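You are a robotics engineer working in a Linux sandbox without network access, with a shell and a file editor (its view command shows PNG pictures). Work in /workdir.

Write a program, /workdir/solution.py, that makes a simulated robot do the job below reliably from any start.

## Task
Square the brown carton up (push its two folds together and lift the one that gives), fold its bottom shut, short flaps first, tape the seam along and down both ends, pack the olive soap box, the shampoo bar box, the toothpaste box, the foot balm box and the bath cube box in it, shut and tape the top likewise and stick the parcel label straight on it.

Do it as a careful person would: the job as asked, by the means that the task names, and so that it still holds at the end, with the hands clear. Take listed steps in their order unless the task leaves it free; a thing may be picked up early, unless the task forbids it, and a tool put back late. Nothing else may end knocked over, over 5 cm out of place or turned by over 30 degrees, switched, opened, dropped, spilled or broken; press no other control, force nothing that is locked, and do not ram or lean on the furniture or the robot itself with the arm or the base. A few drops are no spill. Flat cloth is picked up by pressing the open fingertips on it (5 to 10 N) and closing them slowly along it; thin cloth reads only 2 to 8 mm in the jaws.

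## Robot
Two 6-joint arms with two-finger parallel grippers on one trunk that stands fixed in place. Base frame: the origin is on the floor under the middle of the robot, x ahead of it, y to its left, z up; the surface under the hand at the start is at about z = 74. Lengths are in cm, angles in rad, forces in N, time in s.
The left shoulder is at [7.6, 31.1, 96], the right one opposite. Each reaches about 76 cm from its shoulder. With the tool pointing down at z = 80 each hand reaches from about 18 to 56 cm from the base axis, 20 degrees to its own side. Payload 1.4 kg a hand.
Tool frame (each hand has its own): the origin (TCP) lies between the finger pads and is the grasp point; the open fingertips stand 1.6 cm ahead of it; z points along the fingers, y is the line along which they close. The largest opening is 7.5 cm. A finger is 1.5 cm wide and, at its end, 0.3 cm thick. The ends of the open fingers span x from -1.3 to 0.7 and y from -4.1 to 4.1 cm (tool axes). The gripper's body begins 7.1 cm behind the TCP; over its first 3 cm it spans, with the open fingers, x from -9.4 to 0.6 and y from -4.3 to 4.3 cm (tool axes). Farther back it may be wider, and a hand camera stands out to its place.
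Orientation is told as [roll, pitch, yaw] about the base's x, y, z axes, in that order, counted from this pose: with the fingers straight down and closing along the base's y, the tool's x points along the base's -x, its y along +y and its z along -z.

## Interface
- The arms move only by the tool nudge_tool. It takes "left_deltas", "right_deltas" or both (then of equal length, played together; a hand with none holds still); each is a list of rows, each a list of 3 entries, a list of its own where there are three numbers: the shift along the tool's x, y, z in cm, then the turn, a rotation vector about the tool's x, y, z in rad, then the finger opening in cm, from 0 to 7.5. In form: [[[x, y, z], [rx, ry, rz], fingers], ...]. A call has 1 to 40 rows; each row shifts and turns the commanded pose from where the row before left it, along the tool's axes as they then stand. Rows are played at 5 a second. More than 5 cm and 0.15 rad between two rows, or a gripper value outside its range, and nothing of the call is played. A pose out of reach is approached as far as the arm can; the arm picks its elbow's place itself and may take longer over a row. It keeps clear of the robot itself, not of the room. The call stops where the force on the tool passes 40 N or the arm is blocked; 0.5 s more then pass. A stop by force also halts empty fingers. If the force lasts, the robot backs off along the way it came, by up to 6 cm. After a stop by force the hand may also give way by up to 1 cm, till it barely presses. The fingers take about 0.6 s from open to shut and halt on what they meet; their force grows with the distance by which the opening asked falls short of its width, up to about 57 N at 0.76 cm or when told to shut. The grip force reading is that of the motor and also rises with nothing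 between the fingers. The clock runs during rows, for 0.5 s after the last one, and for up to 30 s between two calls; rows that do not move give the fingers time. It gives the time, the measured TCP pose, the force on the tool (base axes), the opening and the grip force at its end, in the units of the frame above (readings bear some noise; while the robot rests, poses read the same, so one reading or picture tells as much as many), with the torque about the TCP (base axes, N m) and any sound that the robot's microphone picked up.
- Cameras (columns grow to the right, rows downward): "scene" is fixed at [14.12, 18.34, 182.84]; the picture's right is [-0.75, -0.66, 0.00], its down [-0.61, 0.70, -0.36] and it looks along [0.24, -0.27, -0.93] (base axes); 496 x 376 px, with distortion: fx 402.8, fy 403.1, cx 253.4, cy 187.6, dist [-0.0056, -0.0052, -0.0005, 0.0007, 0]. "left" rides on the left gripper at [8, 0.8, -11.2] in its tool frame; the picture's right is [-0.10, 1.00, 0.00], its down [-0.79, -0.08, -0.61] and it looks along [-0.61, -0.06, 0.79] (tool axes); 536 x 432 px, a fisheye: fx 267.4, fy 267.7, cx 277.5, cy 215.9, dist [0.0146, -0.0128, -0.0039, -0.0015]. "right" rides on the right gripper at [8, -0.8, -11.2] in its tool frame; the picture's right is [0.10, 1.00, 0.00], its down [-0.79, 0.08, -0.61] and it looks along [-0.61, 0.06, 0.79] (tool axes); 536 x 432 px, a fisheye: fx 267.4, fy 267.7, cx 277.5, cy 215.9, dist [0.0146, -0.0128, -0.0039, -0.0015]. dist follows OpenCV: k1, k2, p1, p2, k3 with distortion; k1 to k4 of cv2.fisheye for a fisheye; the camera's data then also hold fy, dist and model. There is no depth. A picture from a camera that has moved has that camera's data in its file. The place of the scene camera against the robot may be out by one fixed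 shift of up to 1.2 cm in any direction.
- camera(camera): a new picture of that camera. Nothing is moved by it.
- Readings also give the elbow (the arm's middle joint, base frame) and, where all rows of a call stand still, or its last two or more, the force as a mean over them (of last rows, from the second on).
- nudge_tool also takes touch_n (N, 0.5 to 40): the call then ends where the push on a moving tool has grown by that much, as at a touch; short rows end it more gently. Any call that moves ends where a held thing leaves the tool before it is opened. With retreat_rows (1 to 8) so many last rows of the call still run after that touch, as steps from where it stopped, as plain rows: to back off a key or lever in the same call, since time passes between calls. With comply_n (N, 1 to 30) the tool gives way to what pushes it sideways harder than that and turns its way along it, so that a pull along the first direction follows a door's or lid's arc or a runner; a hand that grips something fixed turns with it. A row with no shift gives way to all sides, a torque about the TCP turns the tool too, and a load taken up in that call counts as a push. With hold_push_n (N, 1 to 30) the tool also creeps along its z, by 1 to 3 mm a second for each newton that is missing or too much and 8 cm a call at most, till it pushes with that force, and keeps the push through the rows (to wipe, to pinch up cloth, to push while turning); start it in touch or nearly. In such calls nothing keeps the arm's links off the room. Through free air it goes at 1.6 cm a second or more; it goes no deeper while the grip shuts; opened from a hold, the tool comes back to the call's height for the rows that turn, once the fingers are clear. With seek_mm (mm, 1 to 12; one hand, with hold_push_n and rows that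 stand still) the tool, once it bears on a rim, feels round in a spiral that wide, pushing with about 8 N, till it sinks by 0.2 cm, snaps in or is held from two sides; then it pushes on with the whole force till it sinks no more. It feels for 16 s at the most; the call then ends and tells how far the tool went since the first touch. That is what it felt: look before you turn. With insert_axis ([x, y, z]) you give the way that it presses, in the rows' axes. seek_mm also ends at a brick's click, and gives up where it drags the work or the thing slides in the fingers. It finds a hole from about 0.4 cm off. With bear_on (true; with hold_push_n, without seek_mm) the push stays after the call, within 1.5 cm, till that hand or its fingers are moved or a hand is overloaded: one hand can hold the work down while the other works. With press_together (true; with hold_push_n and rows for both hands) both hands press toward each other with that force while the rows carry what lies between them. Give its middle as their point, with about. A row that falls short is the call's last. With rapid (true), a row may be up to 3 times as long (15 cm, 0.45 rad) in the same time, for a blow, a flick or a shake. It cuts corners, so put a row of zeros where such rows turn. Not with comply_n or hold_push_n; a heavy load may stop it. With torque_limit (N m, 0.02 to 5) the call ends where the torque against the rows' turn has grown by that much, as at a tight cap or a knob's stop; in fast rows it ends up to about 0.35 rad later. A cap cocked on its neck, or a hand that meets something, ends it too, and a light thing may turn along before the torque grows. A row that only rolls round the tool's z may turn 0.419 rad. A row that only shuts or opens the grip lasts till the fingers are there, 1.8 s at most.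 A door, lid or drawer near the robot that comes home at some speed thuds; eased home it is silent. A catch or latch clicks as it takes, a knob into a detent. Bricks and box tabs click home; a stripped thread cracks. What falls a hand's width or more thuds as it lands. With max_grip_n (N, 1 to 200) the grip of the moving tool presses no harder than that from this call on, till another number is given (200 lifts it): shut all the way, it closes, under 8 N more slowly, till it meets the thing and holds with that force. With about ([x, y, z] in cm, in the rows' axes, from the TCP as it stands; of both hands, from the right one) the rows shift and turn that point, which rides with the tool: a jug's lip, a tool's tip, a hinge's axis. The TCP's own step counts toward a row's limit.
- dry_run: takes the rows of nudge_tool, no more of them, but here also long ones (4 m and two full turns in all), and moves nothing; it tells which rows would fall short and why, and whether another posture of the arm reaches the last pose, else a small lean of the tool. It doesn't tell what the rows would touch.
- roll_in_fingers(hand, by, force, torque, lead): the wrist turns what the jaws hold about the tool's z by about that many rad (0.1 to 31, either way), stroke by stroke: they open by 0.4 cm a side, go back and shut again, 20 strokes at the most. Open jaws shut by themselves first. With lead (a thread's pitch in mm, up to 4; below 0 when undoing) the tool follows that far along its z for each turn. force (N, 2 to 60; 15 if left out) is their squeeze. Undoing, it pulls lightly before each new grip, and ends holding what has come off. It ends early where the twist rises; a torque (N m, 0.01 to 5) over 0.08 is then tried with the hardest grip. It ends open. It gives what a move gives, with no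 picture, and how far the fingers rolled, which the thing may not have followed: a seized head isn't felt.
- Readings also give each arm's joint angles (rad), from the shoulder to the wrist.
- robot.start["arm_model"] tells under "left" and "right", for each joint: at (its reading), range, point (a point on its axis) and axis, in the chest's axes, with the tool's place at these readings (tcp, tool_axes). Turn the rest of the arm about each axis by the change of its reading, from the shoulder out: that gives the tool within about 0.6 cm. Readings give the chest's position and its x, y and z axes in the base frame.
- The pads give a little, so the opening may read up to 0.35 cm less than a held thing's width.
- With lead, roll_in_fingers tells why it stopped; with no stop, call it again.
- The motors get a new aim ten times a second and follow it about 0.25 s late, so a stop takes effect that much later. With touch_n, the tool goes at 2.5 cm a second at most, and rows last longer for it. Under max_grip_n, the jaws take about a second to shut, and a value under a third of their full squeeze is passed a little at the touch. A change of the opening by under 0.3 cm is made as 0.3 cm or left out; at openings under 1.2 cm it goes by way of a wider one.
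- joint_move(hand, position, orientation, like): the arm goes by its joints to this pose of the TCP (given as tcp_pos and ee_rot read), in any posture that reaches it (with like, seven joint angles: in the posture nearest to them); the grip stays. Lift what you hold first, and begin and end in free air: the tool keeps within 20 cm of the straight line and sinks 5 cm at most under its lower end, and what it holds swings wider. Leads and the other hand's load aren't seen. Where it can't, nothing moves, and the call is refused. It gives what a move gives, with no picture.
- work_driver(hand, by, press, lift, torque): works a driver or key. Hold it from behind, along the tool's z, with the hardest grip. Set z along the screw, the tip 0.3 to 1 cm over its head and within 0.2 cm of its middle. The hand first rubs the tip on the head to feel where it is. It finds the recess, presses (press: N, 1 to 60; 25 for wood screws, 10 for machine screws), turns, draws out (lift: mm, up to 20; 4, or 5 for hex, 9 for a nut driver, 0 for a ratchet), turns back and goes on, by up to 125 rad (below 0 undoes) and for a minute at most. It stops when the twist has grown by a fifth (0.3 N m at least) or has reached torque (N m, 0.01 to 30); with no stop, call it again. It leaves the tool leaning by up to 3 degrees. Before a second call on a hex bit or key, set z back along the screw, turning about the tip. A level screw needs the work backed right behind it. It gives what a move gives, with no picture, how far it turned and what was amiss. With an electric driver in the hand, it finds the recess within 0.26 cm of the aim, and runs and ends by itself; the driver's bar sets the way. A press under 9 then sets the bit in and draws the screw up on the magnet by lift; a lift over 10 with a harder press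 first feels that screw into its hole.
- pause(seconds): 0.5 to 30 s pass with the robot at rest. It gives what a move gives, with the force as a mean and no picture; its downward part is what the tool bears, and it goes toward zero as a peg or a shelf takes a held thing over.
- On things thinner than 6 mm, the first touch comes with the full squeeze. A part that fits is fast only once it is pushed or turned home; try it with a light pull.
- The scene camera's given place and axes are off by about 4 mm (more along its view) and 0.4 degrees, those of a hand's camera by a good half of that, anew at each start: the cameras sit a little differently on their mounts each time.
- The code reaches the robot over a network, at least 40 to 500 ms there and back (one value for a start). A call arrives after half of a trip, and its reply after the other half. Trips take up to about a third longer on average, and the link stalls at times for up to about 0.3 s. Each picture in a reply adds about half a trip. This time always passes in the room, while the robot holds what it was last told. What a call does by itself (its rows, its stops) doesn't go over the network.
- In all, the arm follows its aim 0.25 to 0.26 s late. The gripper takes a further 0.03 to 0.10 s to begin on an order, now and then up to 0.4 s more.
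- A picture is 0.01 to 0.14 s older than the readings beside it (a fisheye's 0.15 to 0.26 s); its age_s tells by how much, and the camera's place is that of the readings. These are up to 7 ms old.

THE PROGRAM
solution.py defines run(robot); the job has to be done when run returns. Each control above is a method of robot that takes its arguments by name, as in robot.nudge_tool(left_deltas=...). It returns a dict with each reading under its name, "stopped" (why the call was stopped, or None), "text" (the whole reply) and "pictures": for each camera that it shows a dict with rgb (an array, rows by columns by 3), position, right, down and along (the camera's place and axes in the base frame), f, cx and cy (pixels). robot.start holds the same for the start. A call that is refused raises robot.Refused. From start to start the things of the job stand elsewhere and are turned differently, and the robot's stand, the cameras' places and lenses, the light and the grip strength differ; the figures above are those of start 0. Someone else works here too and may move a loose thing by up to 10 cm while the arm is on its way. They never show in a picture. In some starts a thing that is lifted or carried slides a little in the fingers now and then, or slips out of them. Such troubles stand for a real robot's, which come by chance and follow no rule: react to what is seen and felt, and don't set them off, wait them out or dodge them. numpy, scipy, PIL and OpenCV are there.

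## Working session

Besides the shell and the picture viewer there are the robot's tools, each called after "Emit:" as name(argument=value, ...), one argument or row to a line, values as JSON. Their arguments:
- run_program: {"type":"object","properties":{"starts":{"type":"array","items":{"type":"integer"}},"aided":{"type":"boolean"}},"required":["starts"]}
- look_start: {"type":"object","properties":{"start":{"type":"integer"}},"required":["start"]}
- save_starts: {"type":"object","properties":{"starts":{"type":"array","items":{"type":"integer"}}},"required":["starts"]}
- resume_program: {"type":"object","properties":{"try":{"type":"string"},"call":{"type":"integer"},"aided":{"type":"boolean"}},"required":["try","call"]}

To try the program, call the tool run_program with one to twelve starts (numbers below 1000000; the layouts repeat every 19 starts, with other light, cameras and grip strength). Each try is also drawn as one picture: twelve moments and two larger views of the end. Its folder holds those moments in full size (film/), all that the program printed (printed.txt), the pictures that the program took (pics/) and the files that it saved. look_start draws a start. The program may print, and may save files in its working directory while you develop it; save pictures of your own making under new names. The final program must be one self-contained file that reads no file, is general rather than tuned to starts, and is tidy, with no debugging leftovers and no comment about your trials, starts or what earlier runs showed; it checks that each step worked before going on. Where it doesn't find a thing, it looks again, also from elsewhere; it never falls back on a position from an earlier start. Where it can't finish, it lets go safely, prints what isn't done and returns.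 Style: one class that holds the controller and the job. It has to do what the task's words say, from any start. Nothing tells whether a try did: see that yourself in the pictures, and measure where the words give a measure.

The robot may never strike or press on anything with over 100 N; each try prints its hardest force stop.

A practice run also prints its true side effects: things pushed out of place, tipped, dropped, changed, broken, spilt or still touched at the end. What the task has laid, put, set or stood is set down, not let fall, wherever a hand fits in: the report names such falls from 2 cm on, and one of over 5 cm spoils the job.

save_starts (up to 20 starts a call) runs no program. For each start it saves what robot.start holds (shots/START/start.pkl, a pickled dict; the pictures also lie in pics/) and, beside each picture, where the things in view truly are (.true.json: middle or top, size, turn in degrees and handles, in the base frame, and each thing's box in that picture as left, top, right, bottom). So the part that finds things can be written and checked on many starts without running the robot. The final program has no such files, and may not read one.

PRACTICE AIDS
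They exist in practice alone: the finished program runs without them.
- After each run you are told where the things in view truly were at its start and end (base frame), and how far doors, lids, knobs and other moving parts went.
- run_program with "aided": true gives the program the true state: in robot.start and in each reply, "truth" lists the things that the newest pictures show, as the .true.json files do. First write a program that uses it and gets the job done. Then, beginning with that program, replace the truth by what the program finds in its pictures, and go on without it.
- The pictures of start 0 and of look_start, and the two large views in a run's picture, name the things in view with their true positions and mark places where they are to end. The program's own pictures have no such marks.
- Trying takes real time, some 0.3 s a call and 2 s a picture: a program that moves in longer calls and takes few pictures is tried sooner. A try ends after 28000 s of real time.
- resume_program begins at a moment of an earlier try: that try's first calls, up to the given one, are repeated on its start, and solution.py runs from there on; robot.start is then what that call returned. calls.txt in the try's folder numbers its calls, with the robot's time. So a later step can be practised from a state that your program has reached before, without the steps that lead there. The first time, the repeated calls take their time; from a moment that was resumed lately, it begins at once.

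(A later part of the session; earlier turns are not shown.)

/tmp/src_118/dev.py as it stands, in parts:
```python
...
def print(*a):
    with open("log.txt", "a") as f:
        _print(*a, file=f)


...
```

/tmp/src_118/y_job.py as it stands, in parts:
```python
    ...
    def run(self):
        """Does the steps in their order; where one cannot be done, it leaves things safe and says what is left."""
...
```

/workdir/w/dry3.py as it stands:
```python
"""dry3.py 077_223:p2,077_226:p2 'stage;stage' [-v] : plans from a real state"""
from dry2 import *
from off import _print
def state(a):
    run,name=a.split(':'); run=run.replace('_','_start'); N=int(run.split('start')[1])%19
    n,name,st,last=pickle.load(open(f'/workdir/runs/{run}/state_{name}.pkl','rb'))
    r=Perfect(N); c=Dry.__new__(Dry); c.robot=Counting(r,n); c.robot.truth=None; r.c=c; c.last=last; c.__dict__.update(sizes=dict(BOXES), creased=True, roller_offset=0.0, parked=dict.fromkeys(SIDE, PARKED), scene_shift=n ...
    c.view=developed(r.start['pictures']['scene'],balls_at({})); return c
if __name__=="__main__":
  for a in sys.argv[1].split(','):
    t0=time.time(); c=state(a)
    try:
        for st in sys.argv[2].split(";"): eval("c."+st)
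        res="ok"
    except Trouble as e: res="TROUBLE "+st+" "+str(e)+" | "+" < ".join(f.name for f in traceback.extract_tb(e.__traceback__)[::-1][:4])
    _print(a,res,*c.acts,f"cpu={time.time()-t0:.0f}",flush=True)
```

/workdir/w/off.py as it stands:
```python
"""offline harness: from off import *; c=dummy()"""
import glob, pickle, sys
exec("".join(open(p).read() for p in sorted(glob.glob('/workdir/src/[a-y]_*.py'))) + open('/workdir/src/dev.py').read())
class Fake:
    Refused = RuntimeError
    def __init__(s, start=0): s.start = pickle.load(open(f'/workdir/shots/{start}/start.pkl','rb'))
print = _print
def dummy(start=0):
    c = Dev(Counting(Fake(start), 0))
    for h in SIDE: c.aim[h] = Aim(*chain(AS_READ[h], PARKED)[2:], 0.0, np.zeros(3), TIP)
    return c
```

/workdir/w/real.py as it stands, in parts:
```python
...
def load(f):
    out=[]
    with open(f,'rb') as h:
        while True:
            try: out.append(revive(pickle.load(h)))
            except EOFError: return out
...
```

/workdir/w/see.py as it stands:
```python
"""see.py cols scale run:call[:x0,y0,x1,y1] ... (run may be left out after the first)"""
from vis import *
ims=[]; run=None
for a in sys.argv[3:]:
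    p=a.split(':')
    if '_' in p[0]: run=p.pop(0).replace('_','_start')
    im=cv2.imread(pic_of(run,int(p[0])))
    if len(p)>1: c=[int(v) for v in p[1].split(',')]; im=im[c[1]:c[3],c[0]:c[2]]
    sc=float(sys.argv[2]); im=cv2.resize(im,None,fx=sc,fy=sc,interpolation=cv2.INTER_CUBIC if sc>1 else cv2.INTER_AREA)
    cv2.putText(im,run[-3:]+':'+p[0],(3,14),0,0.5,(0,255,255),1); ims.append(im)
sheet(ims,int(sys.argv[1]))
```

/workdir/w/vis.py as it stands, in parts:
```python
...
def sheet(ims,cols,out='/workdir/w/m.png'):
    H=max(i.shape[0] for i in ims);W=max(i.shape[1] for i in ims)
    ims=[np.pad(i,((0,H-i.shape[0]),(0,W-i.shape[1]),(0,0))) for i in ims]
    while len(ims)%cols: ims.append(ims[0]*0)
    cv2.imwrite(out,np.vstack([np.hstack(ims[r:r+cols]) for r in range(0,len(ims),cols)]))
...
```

View /workdir/runs/118_start404/film.png

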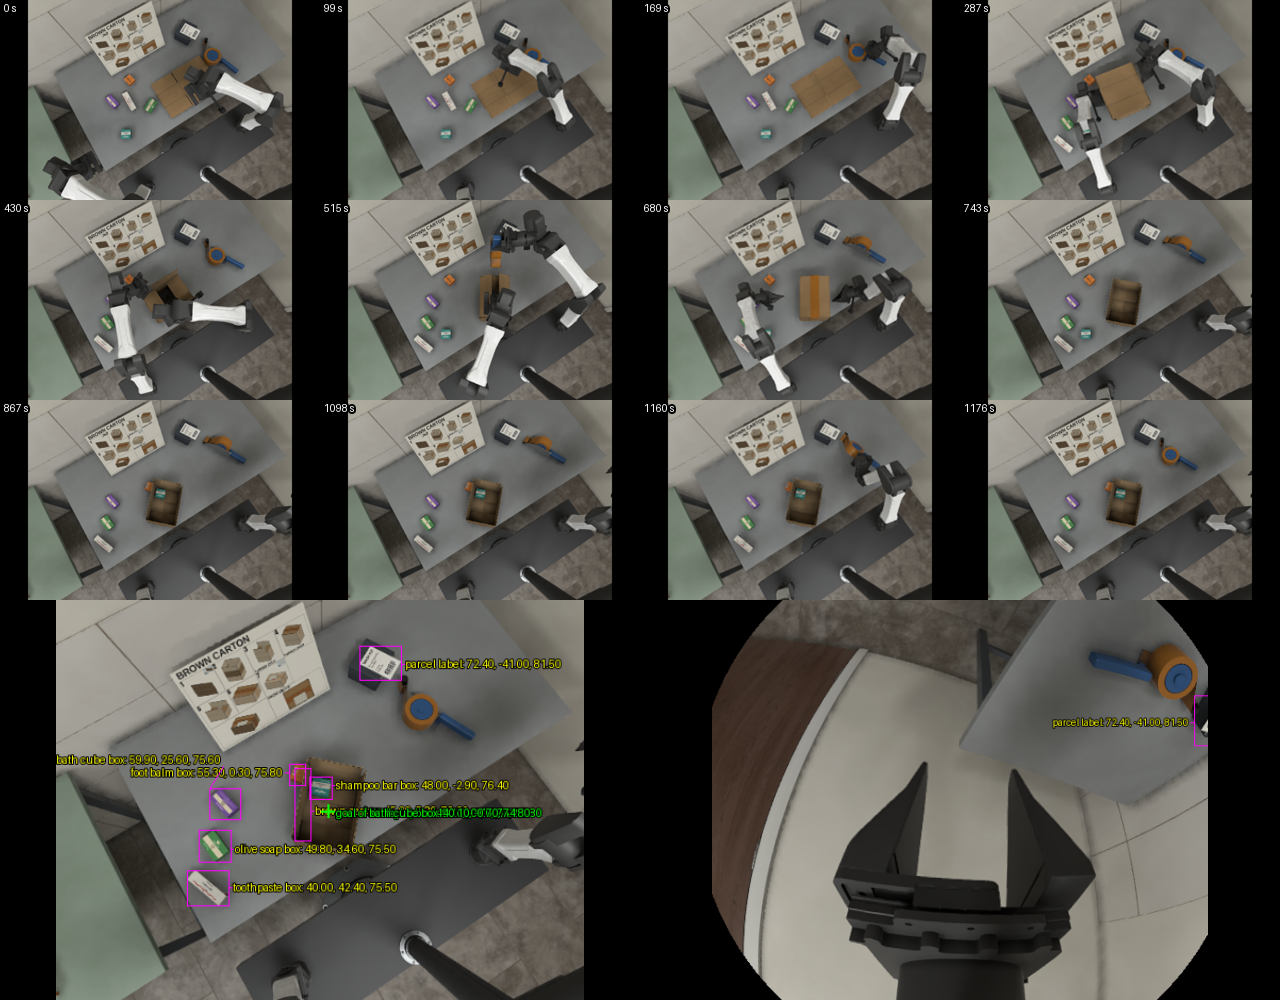

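View /workdir/runs/118_start407/film.png

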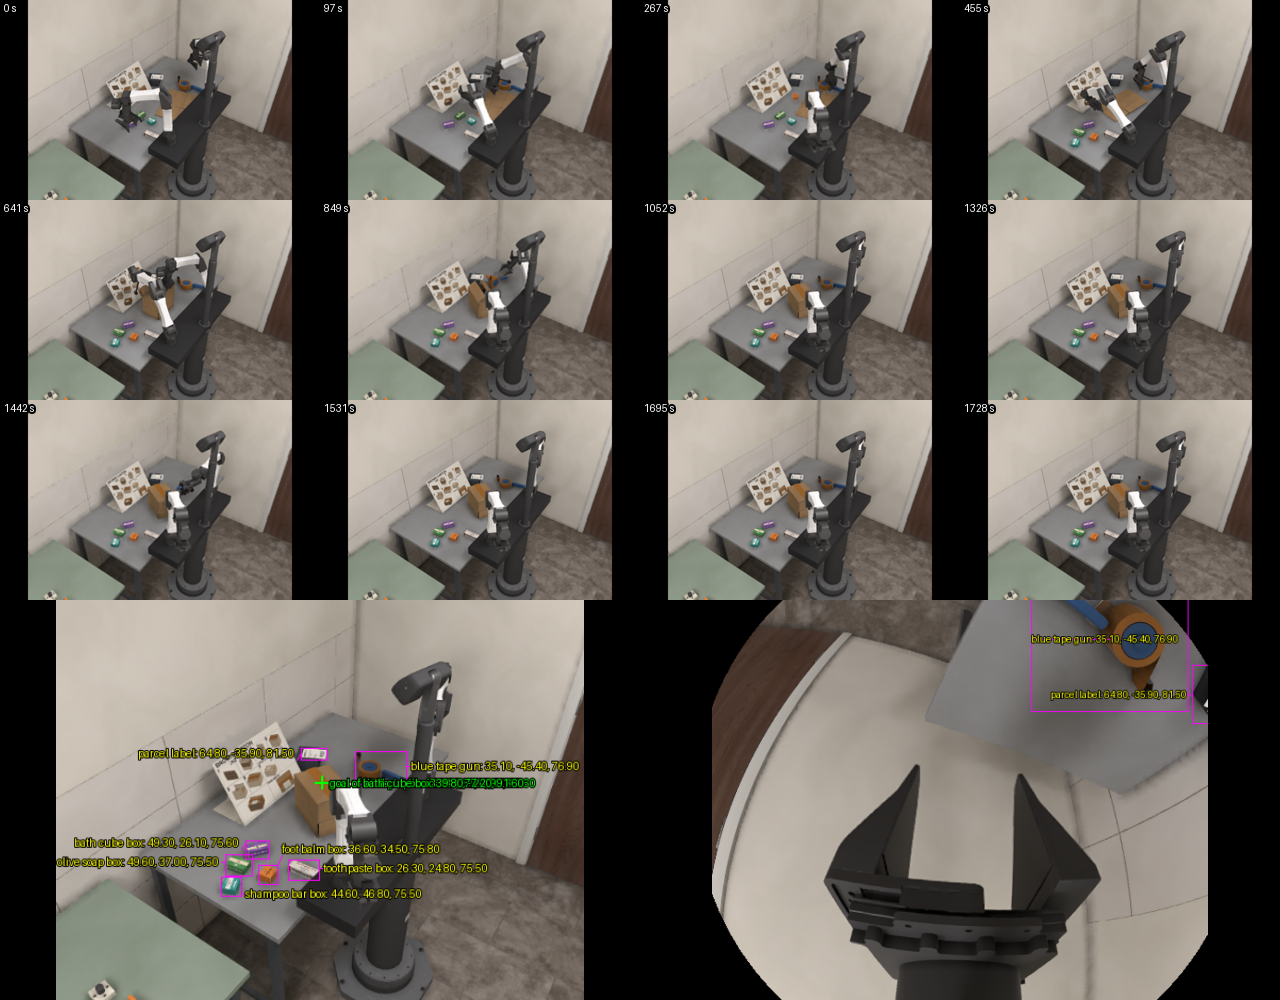

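```bash
cd /workdir; ls runs/118_start407/pics | grep png | tr '\n' ' ' | sed 's/.png//g'; sed -n '/    def hold_seam/,$p' src/f_flaps.py
```

```text
000_left 000_right 000_scene 001_scene 004_scene 007_right 009_right 013_right 016_right 019_right 022_right 025_right 028_right 031_left 034_left 037_left 040_left 043_left 045_left 048_left 051_left 053_left 056_left 058_left 062_right 064_right 067_right 069_right 072_right 074_right 077_right 079_right 082_right 084_right 087_right 089_scene 092_right 094_right 108_left 118_left 129_left 139_scene 141_scene 146_scene 147_scene 149_scene 154_scene 156_scene 170_scene 173_scene 183_scene 185_scene 195_scene 197_scene 202_scene 204_scene 211_scene 213_scene 229_scene 230_scene 232_right 243_scene 245_right 248_scene 250_right 253_right 266_scene 268_right 280_right 288_scene 292_left 339_scene 340_scene 364_scene 365_scene 367_right 374_scene 378_left 424_scene 425_scene 448_scene 449_scene 451_right 458_scene 462_left 510_scene 511_scene 534_scene 535_scene 537_right 549_right 556_scene 560_left 607_scene 608_scene 610_right 622_scene     def hold_seam(self):
        """Presses both long flaps down with the left hand's two fingers."""
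        top, d, _ = self.seam()

        def plan(hand, slant):
            return [fingertip(top + 7.5 * d + z * UP, leaning(-d, slant, d), gap, -push * UP, np.array([0.4, 0.0, 1.6]))
                    for z, gap, push in ((9, 7.5, 0), (4.5, 7.5, 0), (2.8, 6.6, 8), (0.1, 5.6, 16))]

        option = self.choose(["left"], plan, choices(graded(range(0, 51, 10), 30, 40)), "hold the flaps down",
                             ignore=CARTON)[1]
        aims = plan("left", *option)
        self.approach(left=aims[0], ignore=("carton",))
        self.creased = False
        self.move(left=aims[1:], step=1.2, rest=2)
        if abs(self.point("left", aims[-1].at)[2] - top[2]) > 1.4:
            raise Trouble("the long flaps are not flat under the fingers")
        self.note(self.carton._replace(flaps=(90, 90, 90, 90)))

    def roller(self, along, height, lean, forward=0.0, down=0.0, aside=0.0):
        """The aim that has the gun's roller there at the seam, its handle leaning forward, with that push."""
        top, d, across = self.seam()
        R = turned(d, 3.5) @ turned(across, -lean) @ np.column_stack([-UP, -d, -across])
        spot = top + along * d + height * UP + (aside + self.roller_offset + self.roller_trim) * across
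        return self.gun_aim(spot - R @ GUN_ROLLER, R)._replace(push=forward * d - down * UP)

    def roll(self, *steps, step=1.5):
        """Takes the roller through these steps. Gives where it is then read: along the seam and over the top."""
        self.move(right=[self.roller(*s) for s in steps], step=step, turn=0.08)
        self.dbg_roller(steps[-1])  #dbg
        top, d, _ = self.seam()
        off = self.point("right", self.aim["right"].at) - top
        return off @ d, off[2]

    def steer(self):
        """Makes up for how far the roller has strayed from the seam."""
        top, _, across = self.seam()
        astray = (self.point("right", self.aim["right"].at) - top) @ across - self.roller_offset
        self.roller_trim = np.clip(self.roller_trim - 0.6 * astray, -1.5, 1.5)

    def roll_along(self, steps):
        """Takes the roller along the top, step by step, and back a little where no tape is heard to come off.
        Gives its height at the end."""
        k, silent, spare = 0, 0, 2
        while k < len(steps):
            z = self.roll(steps[k])[1]
            if abs(z - steps[k][1]) > 1.5:
                raise Trouble("the roller does not stay on the carton's top")
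            self.steer()
            k, silent = k + 1, 0 if "rip" in self.last["text"] else silent + 1
            if silent == 3 and spare:
                k, silent, spare = max(k - 4, 0), -2, spare - 1
        return z

    def aim_roller(self):
        """Looks along the held seam with the left hand's camera, and makes up for how far the roller hangs beside it."""
        top, d, across = self.seam()
        view, aside = self.look("left"), np.arange(-6, 6.01, 0.1)

        def rows(image, middles):
            return sampled(image, project(view, np.array(middles)[:, None] + aside[:, None] * across))

        tape = rows(view.tint @ unit(TINTS["tape"]), [top - 8 * d + z * UP for z in np.arange(2.0, 6.1, 0.25)]) > 0.62
        middles = [aside[row].mean() for row in tape if 42 < row.sum() < 62]
        light = rows(view.light, [top + along * d for along in range(-6, 1)]).mean(0)
        seam = aside[np.argmin(light - ndimage.median_filter(light, 15) + 0.02 * aside ** 2)]
        read = (self.point("right", self.aim["right"].at) - top) @ across
        print("      roller", F(tape.sum(1), 0), F(middles), "seam", F([seam, read, (light - ndimage.median_filter(light, 15)).min()], 2))  #dbg
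        if len(middles) > 1 and abs(offset := seam + read - np.median(middles)) < 2.2:
            self.roller_offset = offset
        elif self.tries < 3:
            raise Trouble("the tape gun has shifted in the fingers")

    def side_hold(self):
        """Aims for the left hand to press on the carton's top from the side, out of the gun's way, and with the
        fingers' ends: their thin edges would dig into the card."""
        top, d, across = self.seam()

        def plan(hand, along, spin, lean, sweep):
            R = tilted(spin, lean, sweep, -across)
            return [fingertip(top + along * d + 6.3 * across + z * UP, R, 0.0, -push * UP)
                    for z, push in ((3, 0), (0, 16))]

        later = self.solved("right", [self.roller(*s) for s in ((-2, 1.2, -5), (4, 1.2, 20), (10, 1.2, 42),
                                                                (13, -6, 46), (19, -6, 30))])[0]
        options = choices(graded((-3, 0, 3), 0, 20), graded(range(0, 360, 45)), graded(range(0, 46, 15), 30, 100),
                          graded(range(-45, 46, 15), 0, 100))
        options = [(cost, option) for cost, option in options if abs(tilted(*option[1:])[2, 1]) < 0.63]
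        found = self.ranked("left", plan, options, (*CARTON, "arm"), count=60)
        if not found:
            raise Trouble("there is no way to hold the carton for the tape")
        return max(found, key=lambda f: f[0] + min(2.5, self.arms_apart(
            "right", later, self.solved("left", f[2])[0][1], None, 0.0).min()))[2]

    def tape(self):
        """Lays one strip up the right end, along the seam and down the left end, and pulls it off there."""
        d = self.seam()[1]
        end, leg = LONG + CARD + 1.2, 7.0
        self.roller_offset = self.roller_trim = 0.0
        steady = self.side_hold()
        self.travel(right=self.roller(-end - 3.5, 4, 8))
        self.hold_seam()
        self.dbg("hold", "left")  #dbg
        self.roll((-8, 4, -5), step=2.5)
        self.wait(0.5)
        self.aim_roller()
        _, level = self.roll((-8, 3.5, -5, 0, 0, -5.5), (-8, 1.2, -5, 0, 3, -5.5))
        if not -0.2 < level < 2.6:
            raise Trouble("the roller does not find the carton's top")
        self.roll((-8, level + 2, -5, 0, 0, -5.5), (-end - 3.5, level + 2, 6), (-end - 3.5, level - leg, -5), step=2.0)
        wall, _ = self.roll((-end, level - leg, -5), (-end, level - leg, -5, 4.5))
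        if abs(wall + end) > 2.5:
            raise Trouble("the roller does not find the carton's end")
        far = wall + 2 * end
        _, z = self.roll((wall, level - leg, -5, 7), (wall, level - 3.3, -5, 7, -1))
        self.roll((wall, 2 * level - 5.3 - z, -5, 6.5, -1))
        wall = max(wall, self.roll((wall, level - 2, -5, 0.8))[0] + 0.25)
        for over in (0.7, 1.4, 2.1):
            along, z = self.roll((wall, level + over, -5, 0.5, -0.5), (wall + 1.9 + over / 2, level + over, -5, 0, -0.5))
            if along > wall + 1.6 and self.roll((along, level, -5, 0.5, 2), (along, level, -5, 0.8, 9))[1] > level - 1.2:
                break
            self.roll((wall - 1, level - 2, -5))
        else:
            raise Trouble("the roller does not get onto the carton")
        self.roll_along([(along, level, -5, 1.2, 11) for along in wall + np.linspace(3.5, 9.5, 5)])
        self.move(left=self.shifted("left", 3 * UP + 1 * d))
        self.travel(left=steady[0]._replace(gap=0.0))
        self.move(left=steady[1], step=1.2)
        self.dbg("steady", "left")  #dbg
        leans, presses = (-1, 4, 10, 17, 24, 31, 39), (11, 11, 11, 10.5, 10, 9.5, 9)
        level = self.roll_along([(along, level, lean, 1.2, press)
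                                 for along, lean, press in zip(np.linspace(wall + 11, far - 5.6, 7), leans, presses)])
        for along in (far - 4, *np.arange(far - 2.4, far + 3.5, 0.8)):
            wall, z = self.roll((along, level, 46, 1, 7))
            if z < level - 1.2:
                break
        else:
            raise Trouble("the roller does not get off the carton")
        self.roller_trim = 0.0
        self.roll((wall, z, 46), (wall, level - 2.6, 46))
        wall, _ = self.roll((wall - 1.5, level - 2.6, 46, -3, 0.8))
        for down in (2.4, 4.5, leg + 0.6):
            self.steer()
            self.roll((wall, level - down, 46, -5, 0.9))
        self.roll((wall, level - leg, 46), (wall + 1.5, level - leg, 38))
        for out in (3, 5, 7, 9, 11):
            self.roll((wall + out, level - leg + 0.3 * out, 35 - 1.5 * out))
            if "snap" in self.last["text"]:
                break
        self.move(left=steady[0])

    def taped(self):
        """Whether tape shows along the whole seam and down both ends."""
        above = self.see_carton(*part_shut(self.carton))
        top, d, across = self.seam()

        def shows(view, stations):
            points = np.array(stations)[:, None] + np.linspace(-6.5, 6.5, 27)[:, None] * across
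            tan = sampled(view.tint @ unit(TINTS["tape"]), project(view, points))
            strip, beside = np.sort(tan[:, 9:18])[:, -4], np.median(np.hstack([tan[:, :5], tan[:, -5:]]), axis=1)
            print("      tape", F(strip, 2), F(strip - beside, 2))  #dbg
            return bool(np.all(strip > beside + 0.05))

        if not shows(above, [top + along * d for along in range(-10, 11, 2)]):
            return False
        for hand, side in SIDE.items():
            edge = top + side * (LONG + CARD) * d
            if any(self.look_at(hand, edge - 4 * UP, far, face=side * d, slant=72.5) for far in (24, 20, 28)):
                if not shows(self.look(hand), [edge - down * UP for down in (1.5, 2.5, 3.5)]):
                    return False
            self.park(hand)
        return True
```

```bash
cd /workdir; w/py see.py 4 0.75 118_407:232 243 245 248 250 253 266 288 292 339 340 364 378 424 510 607; grep -n "" runs/118_start407/calls.txt | sed -n '205,245p' | tr '\n' ';'
```

```text
205:205 735.2 s nudge_tool;206:206 736.4 s joint_move;207:207 737.5 s joint_move;208:208 739.2 s nudge_tool;209:209 741.0 s nudge_tool;210:210 744.8 s nudge_tool;211:211 745.3 s camera;212:212 779.0 s nudge_tool;213:213 779.4 s camera;214:214 797.2 s nudge_tool;215:215 797.6 s camera;216:216 831.7 s nudge_tool;217:217 832.1 s camera;218:218 848.9 s nudge_tool;219:219 849.4 s camera;220:220 859.3 s nudge_tool;221:221 860.4 s nudge_tool;222:222 862.3 s nudge_tool;223:223 864.0 s nudge_tool;224:224 866.4 s nudge_tool;225:225 870.8 s nudge_tool;226:226 872.4 s nudge_tool;227:227 875.3 s nudge_tool;228:228 876.5 s nudge_tool;229:229 878.4 s nudge_tool;230:230 879.9 s nudge_tool;231:231 885.6 s nudge_tool;232:232 886.0 s camera;233:233 893.3 s nudge_tool;234:234 893.7 s camera;235:235 896.4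 s nudge_tool;236:236 897.9 s nudge_tool;237:237 899.8 s nudge_tool;238:238 901.4 s nudge_tool;239:239 903.5 s nudge_tool;240:240 904.9 s nudge_tool;241:241 907.8 s nudge_tool;242:242 908.9 s nudge_tool;243:243 911.9 s nudge_tool;244:244 913.4 s nudge_tool;245:245 920.5 s nudge_tool;Traceback (most recent call last):
  File "/workdir/w/see.py", line 7, in <module>
    im=cv2.imread(pic_of(run,int(p[0])))
                  ~~~~~~^^^^^^^^^^^^^^^
  File "/workdir/w/vis.py", line 38, in pic_of
    return dict(zip(cams[::-1],files[::-1]))[call]
           ~~~~~~~~~~~~~~~~~~~~~~~~~~~~~~~~~^^^^^^
KeyError: 243
```

```bash
cd /workdir; cat > w/seep.py <<'EOF'
"""seep.py cols scale run:picnumber[:x0,y0,x1,y1] ... (numbers as in the pics folder)"""
from vis import *
import glob
ims=[]; run=None
for a in sys.argv[3:]:
    p=a.split(':')
    if '_' in p[0]: run=p.pop(0).replace('_','_start')
    im=cv2.imread(glob.glob(f'/workdir/runs/{run}/pics/{int(p[0]):03d}_*.png')[0])
    if len(p)>1: c=[int(v) for v in p[1].split(',')]; im=im[c[1]:c[3],c[0]:c[2]]
    sc=float(sys.argv[2]); im=cv2.resize(im,None,fx=sc,fy=sc,interpolation=cv2.INTER_CUBIC if sc>1 else cv2.INTER_AREA)
    cv2.putText(im,run[-3:]+':'+p[0],(3,14),0,0.5,(0,255,255),1); ims.append(im)
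sheet(ims,int(sys.argv[1]))
EOF
w/py seep.py 4 0.7 118_407:232 243 245 248 250 253 266 288 292 339 340 364 378 424 510 607
```

```text
(no output)
```

View /workdir/w/m.png

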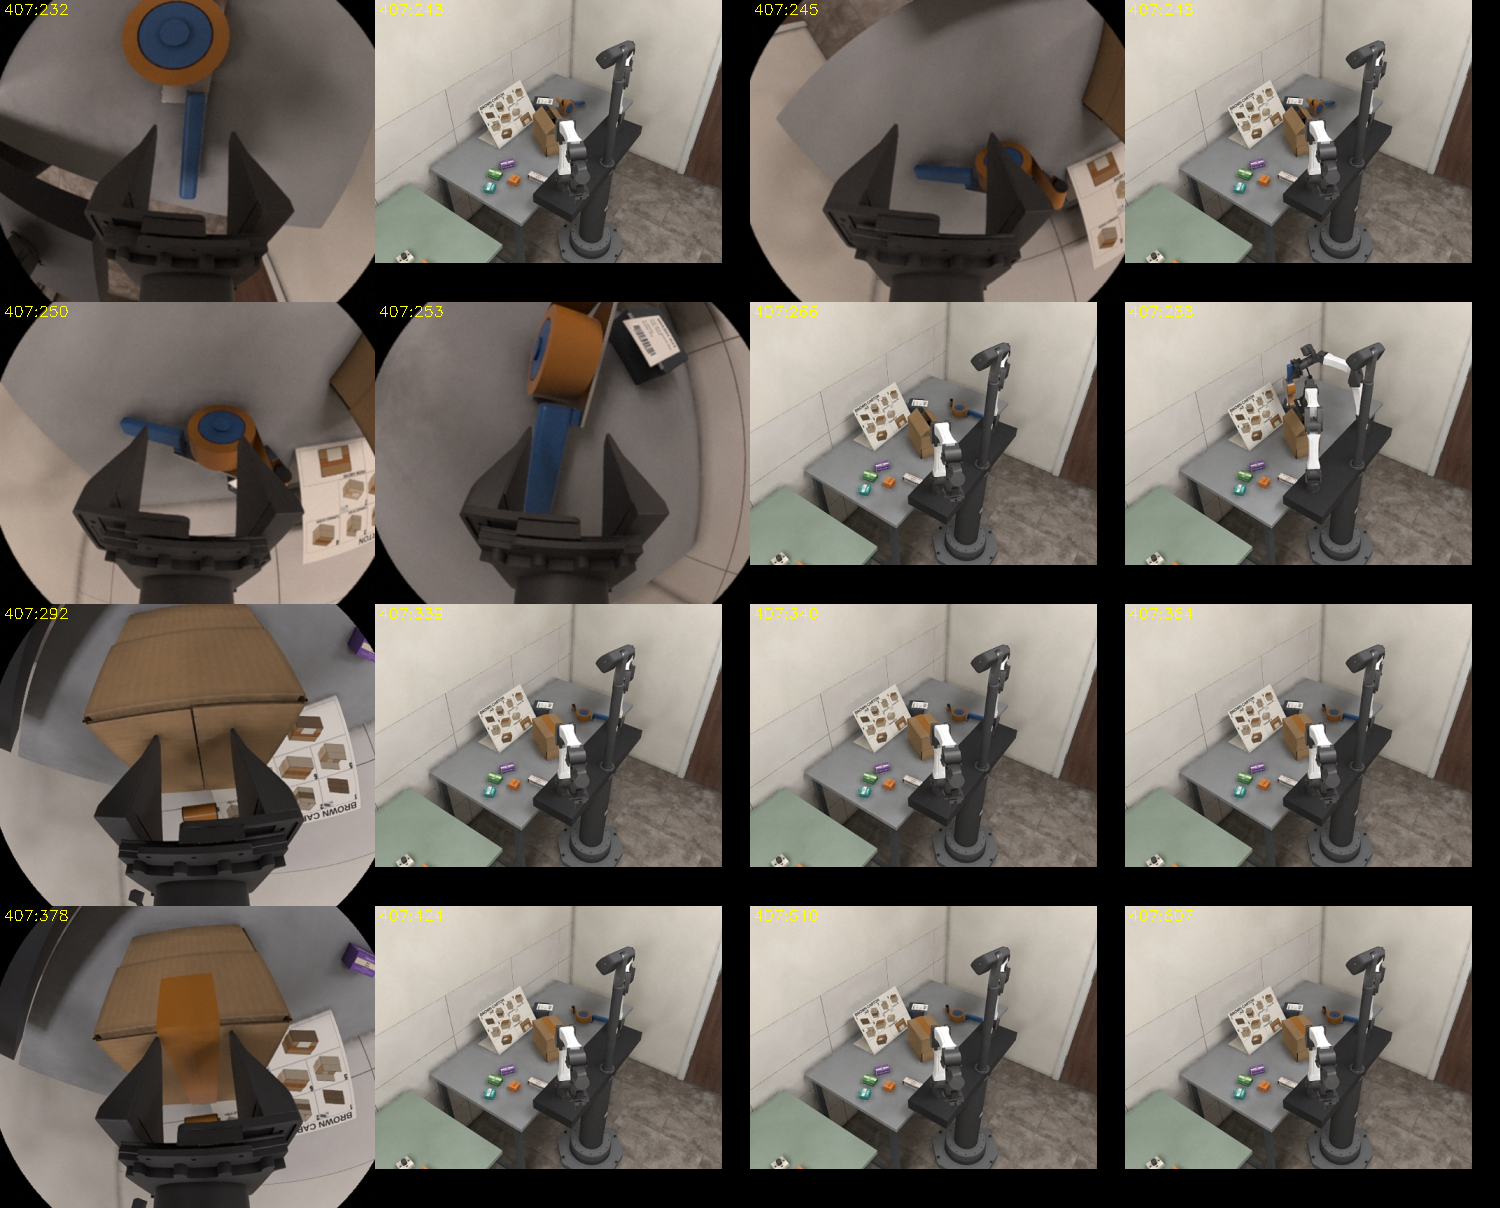

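```bash
cd /workdir; grep -n "parked" src/*.py | cut -c1-170; sed -n '/    def is_parked/,/^    def [a-z_]*(self[^)]*):$/p' src/c_motion.py | head -5; sed -n '/    def park/,$p' src/c_motion.py | head -60; sed -n '1,/    def refine/p' src/d_see.py; sed -n '/    def look_at/,$p' src/d_see.py
```

```text
src/c_motion.py:17:        self.poses, self.sizes, self.parked, self.packed = {}, dict(BOXES, gun=0), dict.fromkeys(SIDE, PARKED), []
src/c_motion.py:352:    def is_parked(self, hand):
src/c_motion.py:353:        return np.abs(self.joints(hand) - self.parked[hand]).max() < 0.1
src/c_motion.py:356:        away = [hand for hand in hands or SIDE if not self.is_parked(hand)]
src/c_motion.py:358:            self.travel(**{hand: Aim(*chain(self.arms[hand], self.parked[hand])[2:]) for hand in away})
src/d_see.py:148:            self.parked[hand] = max(postures, key=functools.partial(worth, hand))
src/dev.py:222:        c.__dict__.update(sizes=dict(BOXES), parked=dict.fromkeys(SIDE, PARKED), creased=False, roller_offset=0.0, roller_trim=0.0, scene_shift=np.zeros(3)
src/y_job.py:21:            elif not self.is_parked(hand):
    def is_parked(self, hand):
        return np.abs(self.joints(hand) - self.parked[hand]).max() < 0.1

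    def park(self, *hands):
    def park(self, *hands):
        away = [hand for hand in hands or SIDE if not self.is_parked(hand)]
        if away:
            self.travel(**{hand: Aim(*chain(self.arms[hand], self.parked[hand])[2:]) for hand in away})
        for hand in away:
            if np.linalg.norm(self.pose(hand)[0] - self.aim[hand].p) > 2.5:
                self.wait(1)
                print("!! RESYNC", hand, F(self.pose(hand)[0] - self.aim[hand].p))  #dbg
                self.start_afresh(hand)

    # ---------------------------------------------------------------- seeing

    def look(self, camera):
        """A new picture, with the camera where it is known to be."""
        picture = self.robot.camera(camera=camera)["pictures"][camera]
        balls = []
        for hand in SIDE:
            tool = self.tool_balls(hand, self.opening(hand))
            centres, radii = arm_balls(self.arms[hand], self.read_joints(hand),
                                       tool[tool[:, 0] < 1] if hand == camera else tool)
            balls.append(np.column_stack([centres, radii + (0.25 if hand == camera else 1.5)]))
        view = developed(picture, np.vstack(balls))
        if camera == "scene":
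            return view._replace(position=view.position - self.scene_shift)
        (read_p, read_R), (p, R) = chain(AS_READ[camera], self.read_joints(camera))[2:], self.pose(camera)
        return view._replace(position=p + R @ ((view.position - read_p) @ read_R + self.arms[camera].eye),
                             R=R @ read_R.T @ view.R)

    def screens(self, *but):
        """What may hide a thing or be taken for it."""
        but += CARTON if "flat" in but or "label" in but else ()
        names = ("feeder", "leaflet", "gun", "toothpaste box", "walls", "short flaps", "long flaps")
        return [PLATE] + [block for name in names if name not in but for block in self.blocks.get(name, ())]

    def screens_for(self, name, view):
        """What may hide a thing in a picture: from a hand's low view, also the boxes that lie before a box."""
        screens = self.screens(name)
        if view.lens[3] and name in BOXES and name in self.blocks:
            far = {each: np.linalg.norm(self.blocks[each][0].centre - view.position) for each in BOXES if each in self.blocks}
            screens += [self.blocks[each][0] for each in far if far[each] < far[name] and each not in self.packed]
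        return screens

    def set_pose(self, name, pose):
        self.poses[name] = np.array(pose, float)
        if name == "flat":
            u = heading(pose[2])
            self.note(on_table(Tube(np.array([*pose[:2], 0.0]), np.column_stack([u, UP, np.cross(u, UP)]), 2.0, False,
                                    (0, 0, 0, 0))))
        else:
            self.blocks[name] = moved(bulk_of(name, self.sizes.get(name)), *pose)

    def refine(self, name, view, pose, wide=1.0, size=None, turn=5.0):
    def look_at(self, hand, target, far, like=(180, 10, 0), face=UP, slant=60):
        """Brings a hand's camera to look at a point on a face of something, at no more than that slant and in a posture
        like the given one. Tells whether there is a way to."""
        sight = heading(25 if face[2] else 39) @ [[0, 0, 1], [-1, 0, 0], [0, 0, 0]]

        def axes(*posture):
            return tilted(*posture, unit((target - SHOULDERS[hand]) * [1, 1, 0]))

        def plan(_, *posture):
            return [fingertip(target - far * axes(*posture) @ sight, axes(*posture), 7.5, None, CAMERA)]

        options = choices(graded(range(0, 360, 30), like[0], 100), graded(range(-30, 61, 15), like[1], 60),
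                          graded(range(-50, 51, 25), like[2], 80))
        options = [(cost, posture) for cost, posture in options if -axes(*posture) @ sight @ face > heading(slant)[0]]
        found = self.ranked(hand, plan, options, need=2.0, enough=4.0)
        if found:
            self.travel(**{hand: found[0][2][0]}, rest=2)
        return bool(found)

    def choose_parking(self):
        """Chooses for each arm the posture at rest in which it hides least of the table from the scene camera."""
        view = self.look("scene")
        grid = np.array([(x, y, TABLE + 5) for x in range(20, 75, 5) for y in range(-60, 46, 5)])

        def worth(hand, q):
            centres, radii = arm_balls(self.arms[hand], q, hand_balls(7.5))
            return in_sight(view._replace(balls=np.column_stack([centres, radii + 2.5])), grid).sum() + 3 * q[0]

        for hand in SIDE:
            postures = [np.array([swing, *PARKED[1:]]) for swing in (PARKED[0], -1.6, -1.95, -2.3)]
            self.parked[hand] = max(postures, key=functools.partial(worth, hand))

    def survey(self):
        """Finds all things, and how the arms and the scene camera are out."""
        self.choose_parking()
        self.park()
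        view = self.look("scene")
        names = ("leaflet", "feeder", "gun", "flat", *BOXES)
        missing = [name for name in names if not self.find(name, view)]
        if "flat" in missing:
            self.locate("flat", view)
        shift = np.zeros(3)
        for hand in SIDE:
            shift[:2] += self.calibrate(hand, [name for name in names if name not in missing and name != "leaflet"]) / 2
            self.park(hand)
        self.shift_scene(shift)
        view = self.look("scene")
        for name in names[1:]:
            self.locate(name, view)
        beyond = self.poses["gun"][:2] + 22 * unit(self.poses["gun"][:2] - self.poses["flat"][:2])
        self.table = table_outline(view, [pose[:2] for pose in (*self.poses.values(), beyond)],
                                   self.poses.get("leaflet", [None])[-1])
        grid = np.array([(x, y, TABLE + 1.5) for x in np.arange(22, 71, 2.5) for y in np.arange(-5, 56, 2.5)])
        self.spots = grid[in_sight(view, grid, [PLATE])]

    def shift_scene(self, shift):
        """Takes the scene camera, and all that was measured against it, to be out by so much."""
        self.scene_shift = self.scene_shift + shift
        for hand in SIDE:
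            self.arms[hand] = self.arms[hand]._replace(shoulder=self.arms[hand].shoulder - shift)
            self.aim[hand] = self.aim[hand]._replace(p=self.aim[hand].p - shift)
        for name, pose in self.poses.items():
            self.set_pose(name, pose - shift)

    def calibrate(self, hand, names):
        """Looks at the things in several postures, and works out how the arm differs from its readings.
        Gives how far from its place the scene camera shows the arm's foot."""
        parts = [(colour, block) for name in names if name != "flat" for colour, blocks in looks_of(name)
                 for block in moved(blocks, *self.poses[name])] + [("card", block) for block in panels(self.carton)]
        colours, blocks = zip(*parts)
        side, sightings, errors = SIDE[hand], [], np.zeros(12)

        def arm_with(values):
            """The arm for errors that are counted in their usual sizes. Its tool is near to where it is read."""
            offsets = np.radians([0, 0.4, 0.6, 0, 0, 0] + values[:6] * [0.8, 0.6, 0.6, 3.5, 1.7, 1.7])
            astray = chain(AS_READ[hand], WORKING + offsets)[2] - chain(AS_READ[hand], WORKING)[2]
            return Arm(side, SHOULDERS[hand] - astray + values[6:9] * [0.9, 1.0, 0.3], offsets, 0.25 * values[9:])

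        def misses(values):
            arm, (q, seen_p, seen_R, weights) = arm_with(values), map(np.array, zip(*sightings))
            p, R = chain(arm, q)[2:]
            off = np.hstack([p + R @ arm.eye - seen_p, np.degrees(rotvec(R @ np.swapaxes(seen_R, 1, 2)))])
            off = np.einsum("nij,nj->ni", weights, off)
            return np.append(values, off / (1 + dot(off, off)[:, None] / 16) ** 0.4)

        middle = np.array([*self.carton.centre[:2], TABLE]) + [0, 6 * side, 0]
        for *like, x, y, far in SIGHTINGS:
            if not self.look_at(hand, middle + [x, side * y, 0], far, like):
                continue
            view, (p, R) = self.look(hand), self.pose(hand)
            p = p + R @ self.arms[hand].eye

            def model(values):
                twist, tcp = cv2.Rodrigues(np.radians(values[3:]))[0], p + values[:3]
                balls = np.column_stack([tcp + (view.balls[:, :3] - p) @ twist.T, view.balls[:, 3]])
                return view._replace(position=tcp + twist @ (view.position - p), R=twist @ view.R, balls=balls), blocks

            fit = fit_edges(model, colours, np.zeros(6), [1.0] * 3 + [3.5] * 3, [PLATE], folds=0.3, rounds=7)
            print("   calibrate", hand, F(fit.values), F(fit.support, 2), fit.count)  #dbg
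            if fit.support > 0.6 and fit.count > 80:
                spread = fit.covariance + np.diag([0.12] * 3 + [0.25] * 3) ** 2
                sightings.append((self.read_joints(hand), p + fit.values[:3],
                                  cv2.Rodrigues(np.radians(fit.values[3:]))[0] @ R, np.linalg.inv(np.linalg.cholesky(spread))))
                errors, q = least_squares(misses, errors).x, self.joints(hand)
                self.arms[hand] = arm_with(errors)
                self.aim[hand] = Aim(*chain(self.arms[hand], q)[2:], self.aim[hand].gap, np.zeros(3), TIP)
        if len(sightings) < 4:
            raise Trouble(f"the {hand} hand's camera does not show the things as they are expected")
        print("   offsets", F(errors), "misses", F(np.linalg.norm(misses(errors)[12:].reshape(-1, 6), axis=1)))  #dbg
        return errors[6:8] * [0.9, 1.0]

    def carton_evidence(self):
        """A new picture of the scene camera, what may hide the carton in it, and where it shows the carton."""
        view, screens = self.look("scene"), self.screens(*CARTON, "toothpaste box")
        boxes = [block for name in (*BOXES, "label") if name not in self.packed for block in self.blocks.get(name, ())]
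        evidence = card_evidence(view, screens + boxes)
        if self.carton.shut:
            evidence[ndimage.binary_fill_holes(evidence > 0) & (evidence < 0)] = 0
        return view, screens, evidence

    def approach(self, **aims):
        """Takes hands to the carton, and makes sure that it is still there."""
        self.travel(**aims)
        view, _, evidence = self.carton_evidence()
        here, (best, tube) = match_carton(view, evidence, self.carton, 1.5)[0], match_carton(view, evidence, self.carton, 12)
        print("      still", F([best / max(here, 1), np.linalg.norm(tube.centre - self.carton.centre)], 2))  #dbg
        if best > 1.15 * here + 300 and np.linalg.norm(tube.centre - self.carton.centre) > 3:
            raise Trouble("the carton has been moved")

    def see_carton(self, *others):
        """Finds the carton about where it is taken to be or farther off, as it is taken to be or in another shape.
        Its flaps show too poorly from above to be judged by the picture. Gives the picture."""
        self.park()
        view, screens, evidence = self.carton_evidence()
        found, expected = [], self.carton
        for turns, reach, doubt in ((range(-12, 13, 4), 6, 0.0), (range(-90, 90, 6), 25, 0.03)):
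            for shape in (expected, *others):
                tube, support = self.fit_carton(view, evidence, screens, shape, turns, reach)
                agreement = self.carton_agrees(view, evidence, tube)
                odd = max(shape.flaps) < 30 and not self.top_agrees(view, tube)
                unlikely = 0.02 * (shape is not expected) + 0.12 * (shape.R[:2, 2] @ expected.R[:2, 2] < -0.5)
                found.append((agreement + 0.25 * support - doubt - unlikely - 0.2 * odd, agreement, support, tube))
            score, agreement, support, tube = max(found, key=lambda f: f[0])
            if agreement > 0.88 and support > 0.6 and score > 1.02:
                break
        self.dbg_carton(view, expected, tube, support, agreement, [f[0] for f in found])  #dbg
        if agreement < 0.68:
            raise Trouble("the carton is not in a shape that can be made out")
        self.note(on_table(tube._replace(flaps=expected.flaps)))
        return view

    @staticmethod
    def carton_agrees(view, evidence, tube):
        """The share of the carton's picture, as seen or as modelled, in which the two agree."""
        mask = shadow_of(view, panels(tube)) > 0
        regions = ndimage.label(ndimage.binary_opening(evidence > 0.1))[0]
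        seen = np.isin(regions, regions[mask]) & (regions > 0)
        hull = cv2.fillConvexPoly(np.uint8(mask), cv2.convexHull(np.int32(project(view, corners(panels(tube))))), 1)
        seen &= mask | (hull == 0)
        mask &= evidence != 0
        return (mask & seen).sum() / max((mask | seen).sum(), 1)

    @staticmethod
    def top_agrees(view, tube):
        """Whether the carton's top shows what it should: a plain wall, the taped bottom or the way in."""
        blocks, upright = panels(tube), round(tube.R[2, 2])
        middle = tube.centre if upright else max(blocks[:4], key=lambda wall: wall.centre[2]).centre
        along, aside = np.meshgrid(np.arange(-8, 8.1), np.arange(-4, 4.1))
        pixels = project(view, [*middle[:2], corners(blocks)[:, 2].max()] + along[..., None] * tube.R[:, 0]
                         + aside[..., None] * np.cross(UP, tube.R[:, 0]))
        tan, light = sampled(view.tint @ unit(TINTS["tape"]), pixels), sampled(view.light, pixels)
        tape, card = (tan > 0.62) & (light > -0.7), (tan > 0.2) & (light > -0.38)
        print('      top', upright, F([np.mean(tape | card), tape.mean()], 2))  #dbg
        shown = 1 if np.mean(tape | card) < 0.7 else -1 if tape.mean() > 0.15 else 0
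        return shown == upright

    @staticmethod
    def fit_carton(view, evidence, screens, shape, turns, reach):
        """The best fit of the carton, turned by any of these angles and shifted by up to `reach`, and its support."""
        def changed(tube, x=0.0, y=0.0, turn=0.0, shear=0.0, *bends):
            return on_table(tube._replace(centre=tube.centre + [x, y, 0], R=turned(UP, turn) @ tube.R, shear=tube.shear + shear,
                                          flaps=tuple(np.add(tube.flaps, bends or 0))))

        loose = not shape.shut and max(shape.flaps) < 60
        shears = [s for s in range(-24, 25, 8) if 0 < shape.shear + s < 140] if loose else [0]
        _, tube = max((match_carton(view, evidence, changed(shape, 0, 0, turn, shear), reach)
                       for turn in turns for shear in shears), key=lambda found: found[0])
        for scale in (1.0, 0.5):
            spread = scale * np.array([0.6, 0.6, 3.0, 5.0 if loose else 2.5 - 2.4 * tube.shut, *[12.0] * 4])
            fit = fit_edges(lambda v: (view, panels(changed(tube, *v))), ["card"] * 12, np.zeros(8), spread, screens, rounds=3)
            tube = changed(tube, *fit.values)
        return tube, fit.support
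```

```bash
cd /workdir; w/py seep.py 3 4 118_407:339:180,130,300,240 340:180,130,300,240 607:180,130,300,240; cat w/real.py; cat runs/118_start407/pics/339_scene.json | tr -d ' \n' | cut -c1-600
```

```text
from dry3 import *
from vis import pic_of, pic
from off import _print
def load(f):
    out=[]
    with open(f,'rb') as h:
        while True:
            try: out.append(revive(pickle.load(h)))
            except EOFError: return out
def view_of(run,n):
    run=run.replace('_','_start')
    v={l[0]:l for l in load(f'/workdir/runs/{run}/looks.pkl')}[n][2]; dv=developed(pic(pic_of(run,n)),v.balls)
    return v._replace(tint=dv.tint,light=dv.light)
def seeing(a):
    c=state(a); c.refine=lambda *a,**k: CartonPacker.refine(c,*a,**k); c.find=lambda *a,**k: CartonPacker.find(c,*a,**k)
    c.dbg_found=lambda name,view,a,support,pose: _print('    refine',name,a,round(support,2),np.round(pose,1))
    return c
{"position":[-61.91,139.36,228.59],"right":[-0.8279,-0.5609,0.0],"down":[-0.3544,0.523,-0.7751],"along":[0.4348,-0.6417,-0.6318],"f":506.5,"cx":253.4,"cy":187.6,"fy":506.9,"dist":[-0.0056,-0.0052,-0.0005,0.0007,0],"model":"radial","age_s":0.028}
```

View /workdir/w/m.png

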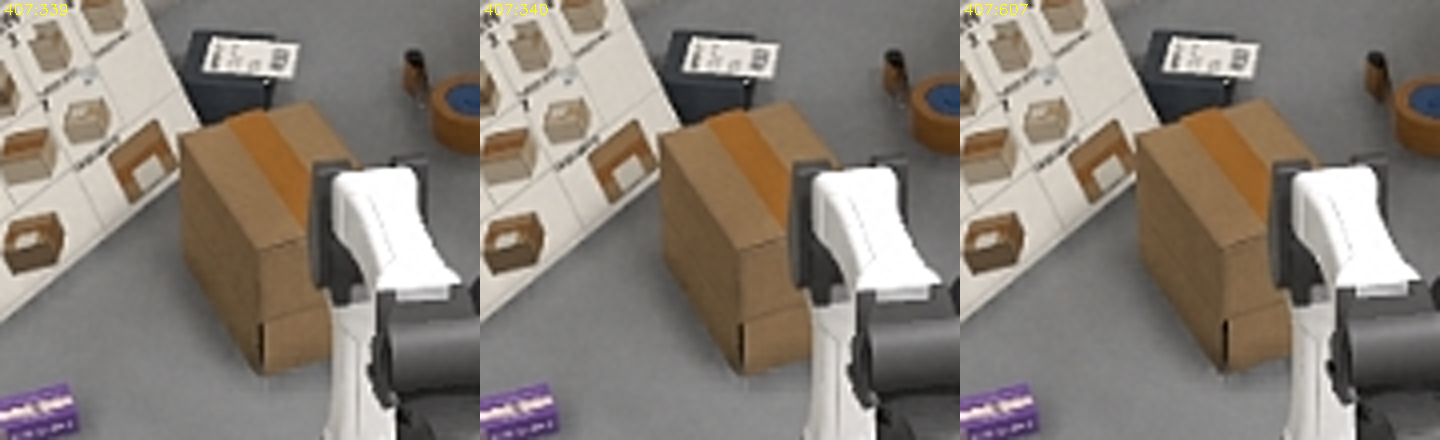

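```bash
cd /workdir; python3 - <<'EOF'
import json,glob,collections
seen=collections.defaultdict(list)
for f in sorted(glob.glob('runs/*_start*/pics/000_scene.json'))+sorted(glob.glob('shots/*/pics/*scene.json')):
    try: j=json.load(open(f))
    except Exception: continue
    if 'position' not in j: continue
    s=int(f.split('/')[1].split('start')[-1])
    seen[s]=[round(v) for v in j['position']]+[round(j['f'])]
for L in range(19):
    print(L, sorted({tuple(v) for s,v in seen.items() if s%19==L})[:6])
far=[(s,v) for s,v in sorted(seen.items()) if v[1]>60 or v[1]<-60 or v[0]<-30]
print(len(seen), len(far), far)
EOF
sed -n '/^def in_sight/,/^def /p;/^def sampled/,/^def /p;/^def developed/,/^def /p' src/b_sight.py
```

```text
0 [(-6, -13, 213, 506), (14, -42, 209, 506), (14, 18, 183, 403), (30, 18, 182, 402), (31, 10, 183, 397), (32, 26, 181, 418)]
1 [(3, 5, 184, 403), (5, -6, 185, 506), (7, -15, 185, 429), (12, -1, 189, 411), (16, 22, 185, 387), (17, 13, 186, 346)]
2 [(24, -3, 186, 328), (28, 22, 183, 366), (29, 13, 184, 418), (29, 18, 183, 397), (29, 41, 183, 427), (31, 2, 181, 351)]
3 [(-5, 3, 218, 506), (12, 41, 182, 337), (15, 35, 185, 326), (16, 23, 188, 332), (18, -72, 150, 390), (18, -4, 187, 376)]
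4 [(-6, 8, 216, 506), (7, -10, 213, 506), (14, -8, 178, 375), (21, 29, 181, 426), (24, 27, 186, 386), (28, -6, 181, 352)]
5 [(21, 64, 166, 506), (24, -14, 188, 346), (24, 10, 190, 343), (26, 19, 189, 339), (27, -83, 148, 432), (27, -31, 187, 401)]
6 [(15, 62, 161, 373), (16, 5, 184, 370), (19, -25, 183, 410), (19, 17, 184, 332), (23, -14, 185, 398), (28, 24, 188, 412)]
7 [(-38, 166, 224, 506), (3, 36, 209, 498), (8, 29, 175, 356), (21, 20, 180, 330), (21, 22, 180, 331), (22, -12, 180, 391)]
8 [(-62, 139, 229, 506), (3, -36, 213, 506), (5, -18, 180, 415), (11, 9, 183, 433), (12, 14, 189, 422), (13, 23, 181, 400)]
9 [(16, -22, 179, 466), (17, 31, 182, 393), (19, -24, 180, 468), (19, -21, 180, 466), (22, -27, 179, 471), (22, 3, 184, 476)]
10 [(21, 24, 182, 420), (25, 18, 187, 398), (27, 12, 186, 400), (27, 28, 186, 418), (30, 29, 183, 406), (34, 21, 177, 372)]
11 [(5, 36, 212, 506), (16, 18, 181, 461), (16, 35, 178, 396), (19, 34, 179, 392), (26, -13, 182, 444), (30, -63, 152, 408)]
12 [(-3, -35, 210, 506), (-2, -21, 213, 506), (9, -21, 179, 390), (19, 19, 184, 317), (20, 1, 186, 424), (21, 11, 186, 410)]
13 [(24, 19, 182, 413), (25, 32, 183, 406), (26, 20, 182, 310), (28, 14, 184, 418), (29, 12, 184, 424)]
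14 [(1, 29, 219, 506), (6, 32, 185, 506), (13, 14, 188, 392), (14, -13, 181, 393), (14, 2, 189, 356)]
15 [(14, -13, 184, 415), (17, -5, 185, 374), (27, 20, 217, 488), (29, 14, 182, 340), (31, 25, 216, 493), (33, 4, 185, 352)]
16 [(19, 37, 182, 423), (22, 16, 185, 399), (28, 5, 191, 395), (31, -27, 181, 419), (31, 15, 187, 390), (32, 36, 185, 337)]
17 [(12, 50, 168, 353), (19, -16, 176, 423), (24, 31, 185, 459), (27, 31, 182, 443), (34, -39, 172, 455), (34, 2, 180, 407)]
18 [(2, 16, 182, 506), (2, 20, 181, 506), (7, 22, 182, 506), (13, 29, 181, 492), (15, -7, 187, 422), (17, -5, 179, 385)]
123 7 [(309, [27, -83, 148, 432]), (311, [-38, 166, 224, 506]), (366, [21, 64, 166, 506]), (402, [18, -72, 150, 390]), (405, [15, 62, 161, 373]), (407, [-62, 139, 229, 506]), (410, [30, -63, 152, 408])]
def developed(picture, balls):
    logs = np.log(cv2.GaussianBlur(np.asarray(picture["rgb"], np.float32), (0, 0), 0.6) + 6)
    tint, light = logs[..., [0, 2]] - logs[..., [1]], logs.mean(-1)
    u, _, v = np.linalg.svd(np.column_stack([picture[axis] for axis in ("right", "down", "along")]))
    lens = (np.array([picture["f"], picture.get("fy", picture["f"])]), np.array([picture["cx"], picture["cy"]]),
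            np.array(picture.get("dist", np.zeros(5)), float), picture.get("model") == "fisheye")
    view = View(tint, light, np.array(picture["position"], float), u @ v, lens, balls)
    pale = (light > 3.9) & (np.abs(tint - [0.05, -0.07]).max(-1) < 0.16)
    if not lens[3]:
        pale &= shadow_of(view, [level_block(48, -12, TABLE, (56, 120, 0))]) > 0
    counts, reds, blues = np.histogram2d(*tint[pale].T, bins=60, range=[[-0.3, 0.3]] * 2)
    red, blue = np.unravel_index(ndimage.gaussian_filter(counts, 1.5).argmax(), counts.shape)
    tint -= np.array([reds[red], blues[blue]], np.float32) + 0.005
    grey = pale & (np.abs(tint).max(-1) < 0.04)
    return view._replace(tint=tint, light=light - (np.median(light[grey]) if grey.any() else 4.8))


def through_lens(lens, local):
def sampled(image, pixels, outside=0.0):
    return ndimage.map_coordinates(image, np.moveaxis(pixels[..., ::-1], -1, 0), order=1, cval=outside)


def likeness(view, colour):
def in_sight(view, points, screens=()):
    """Which points lie in the picture and are hidden neither by the arms nor by these blocks."""
    pixels, off = project(view, points), points - view.position
    far, size = np.linalg.norm(off, axis=1), np.array(view.light.shape[::-1])
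    seen = (pixels > 3).all(1) & (pixels < size - 4).all(1) & (off @ view.R[:, 2] > 0.45 * far)
    centres, radii = view.balls[:, :3] - view.position, view.balls[:, 3]
    ahead = unit(off) @ centres.T
    seen &= ~((ahead > 0) & (ahead < far[:, None]) & (dot(centres, centres) - ahead ** 2 < radii ** 2)).any(1)
    return seen & (first_hits(screens, view.position, unit(off))[0] > far - 0.3) if len(screens) else seen


def visible_edges(view, blocks, colours, screens):
```

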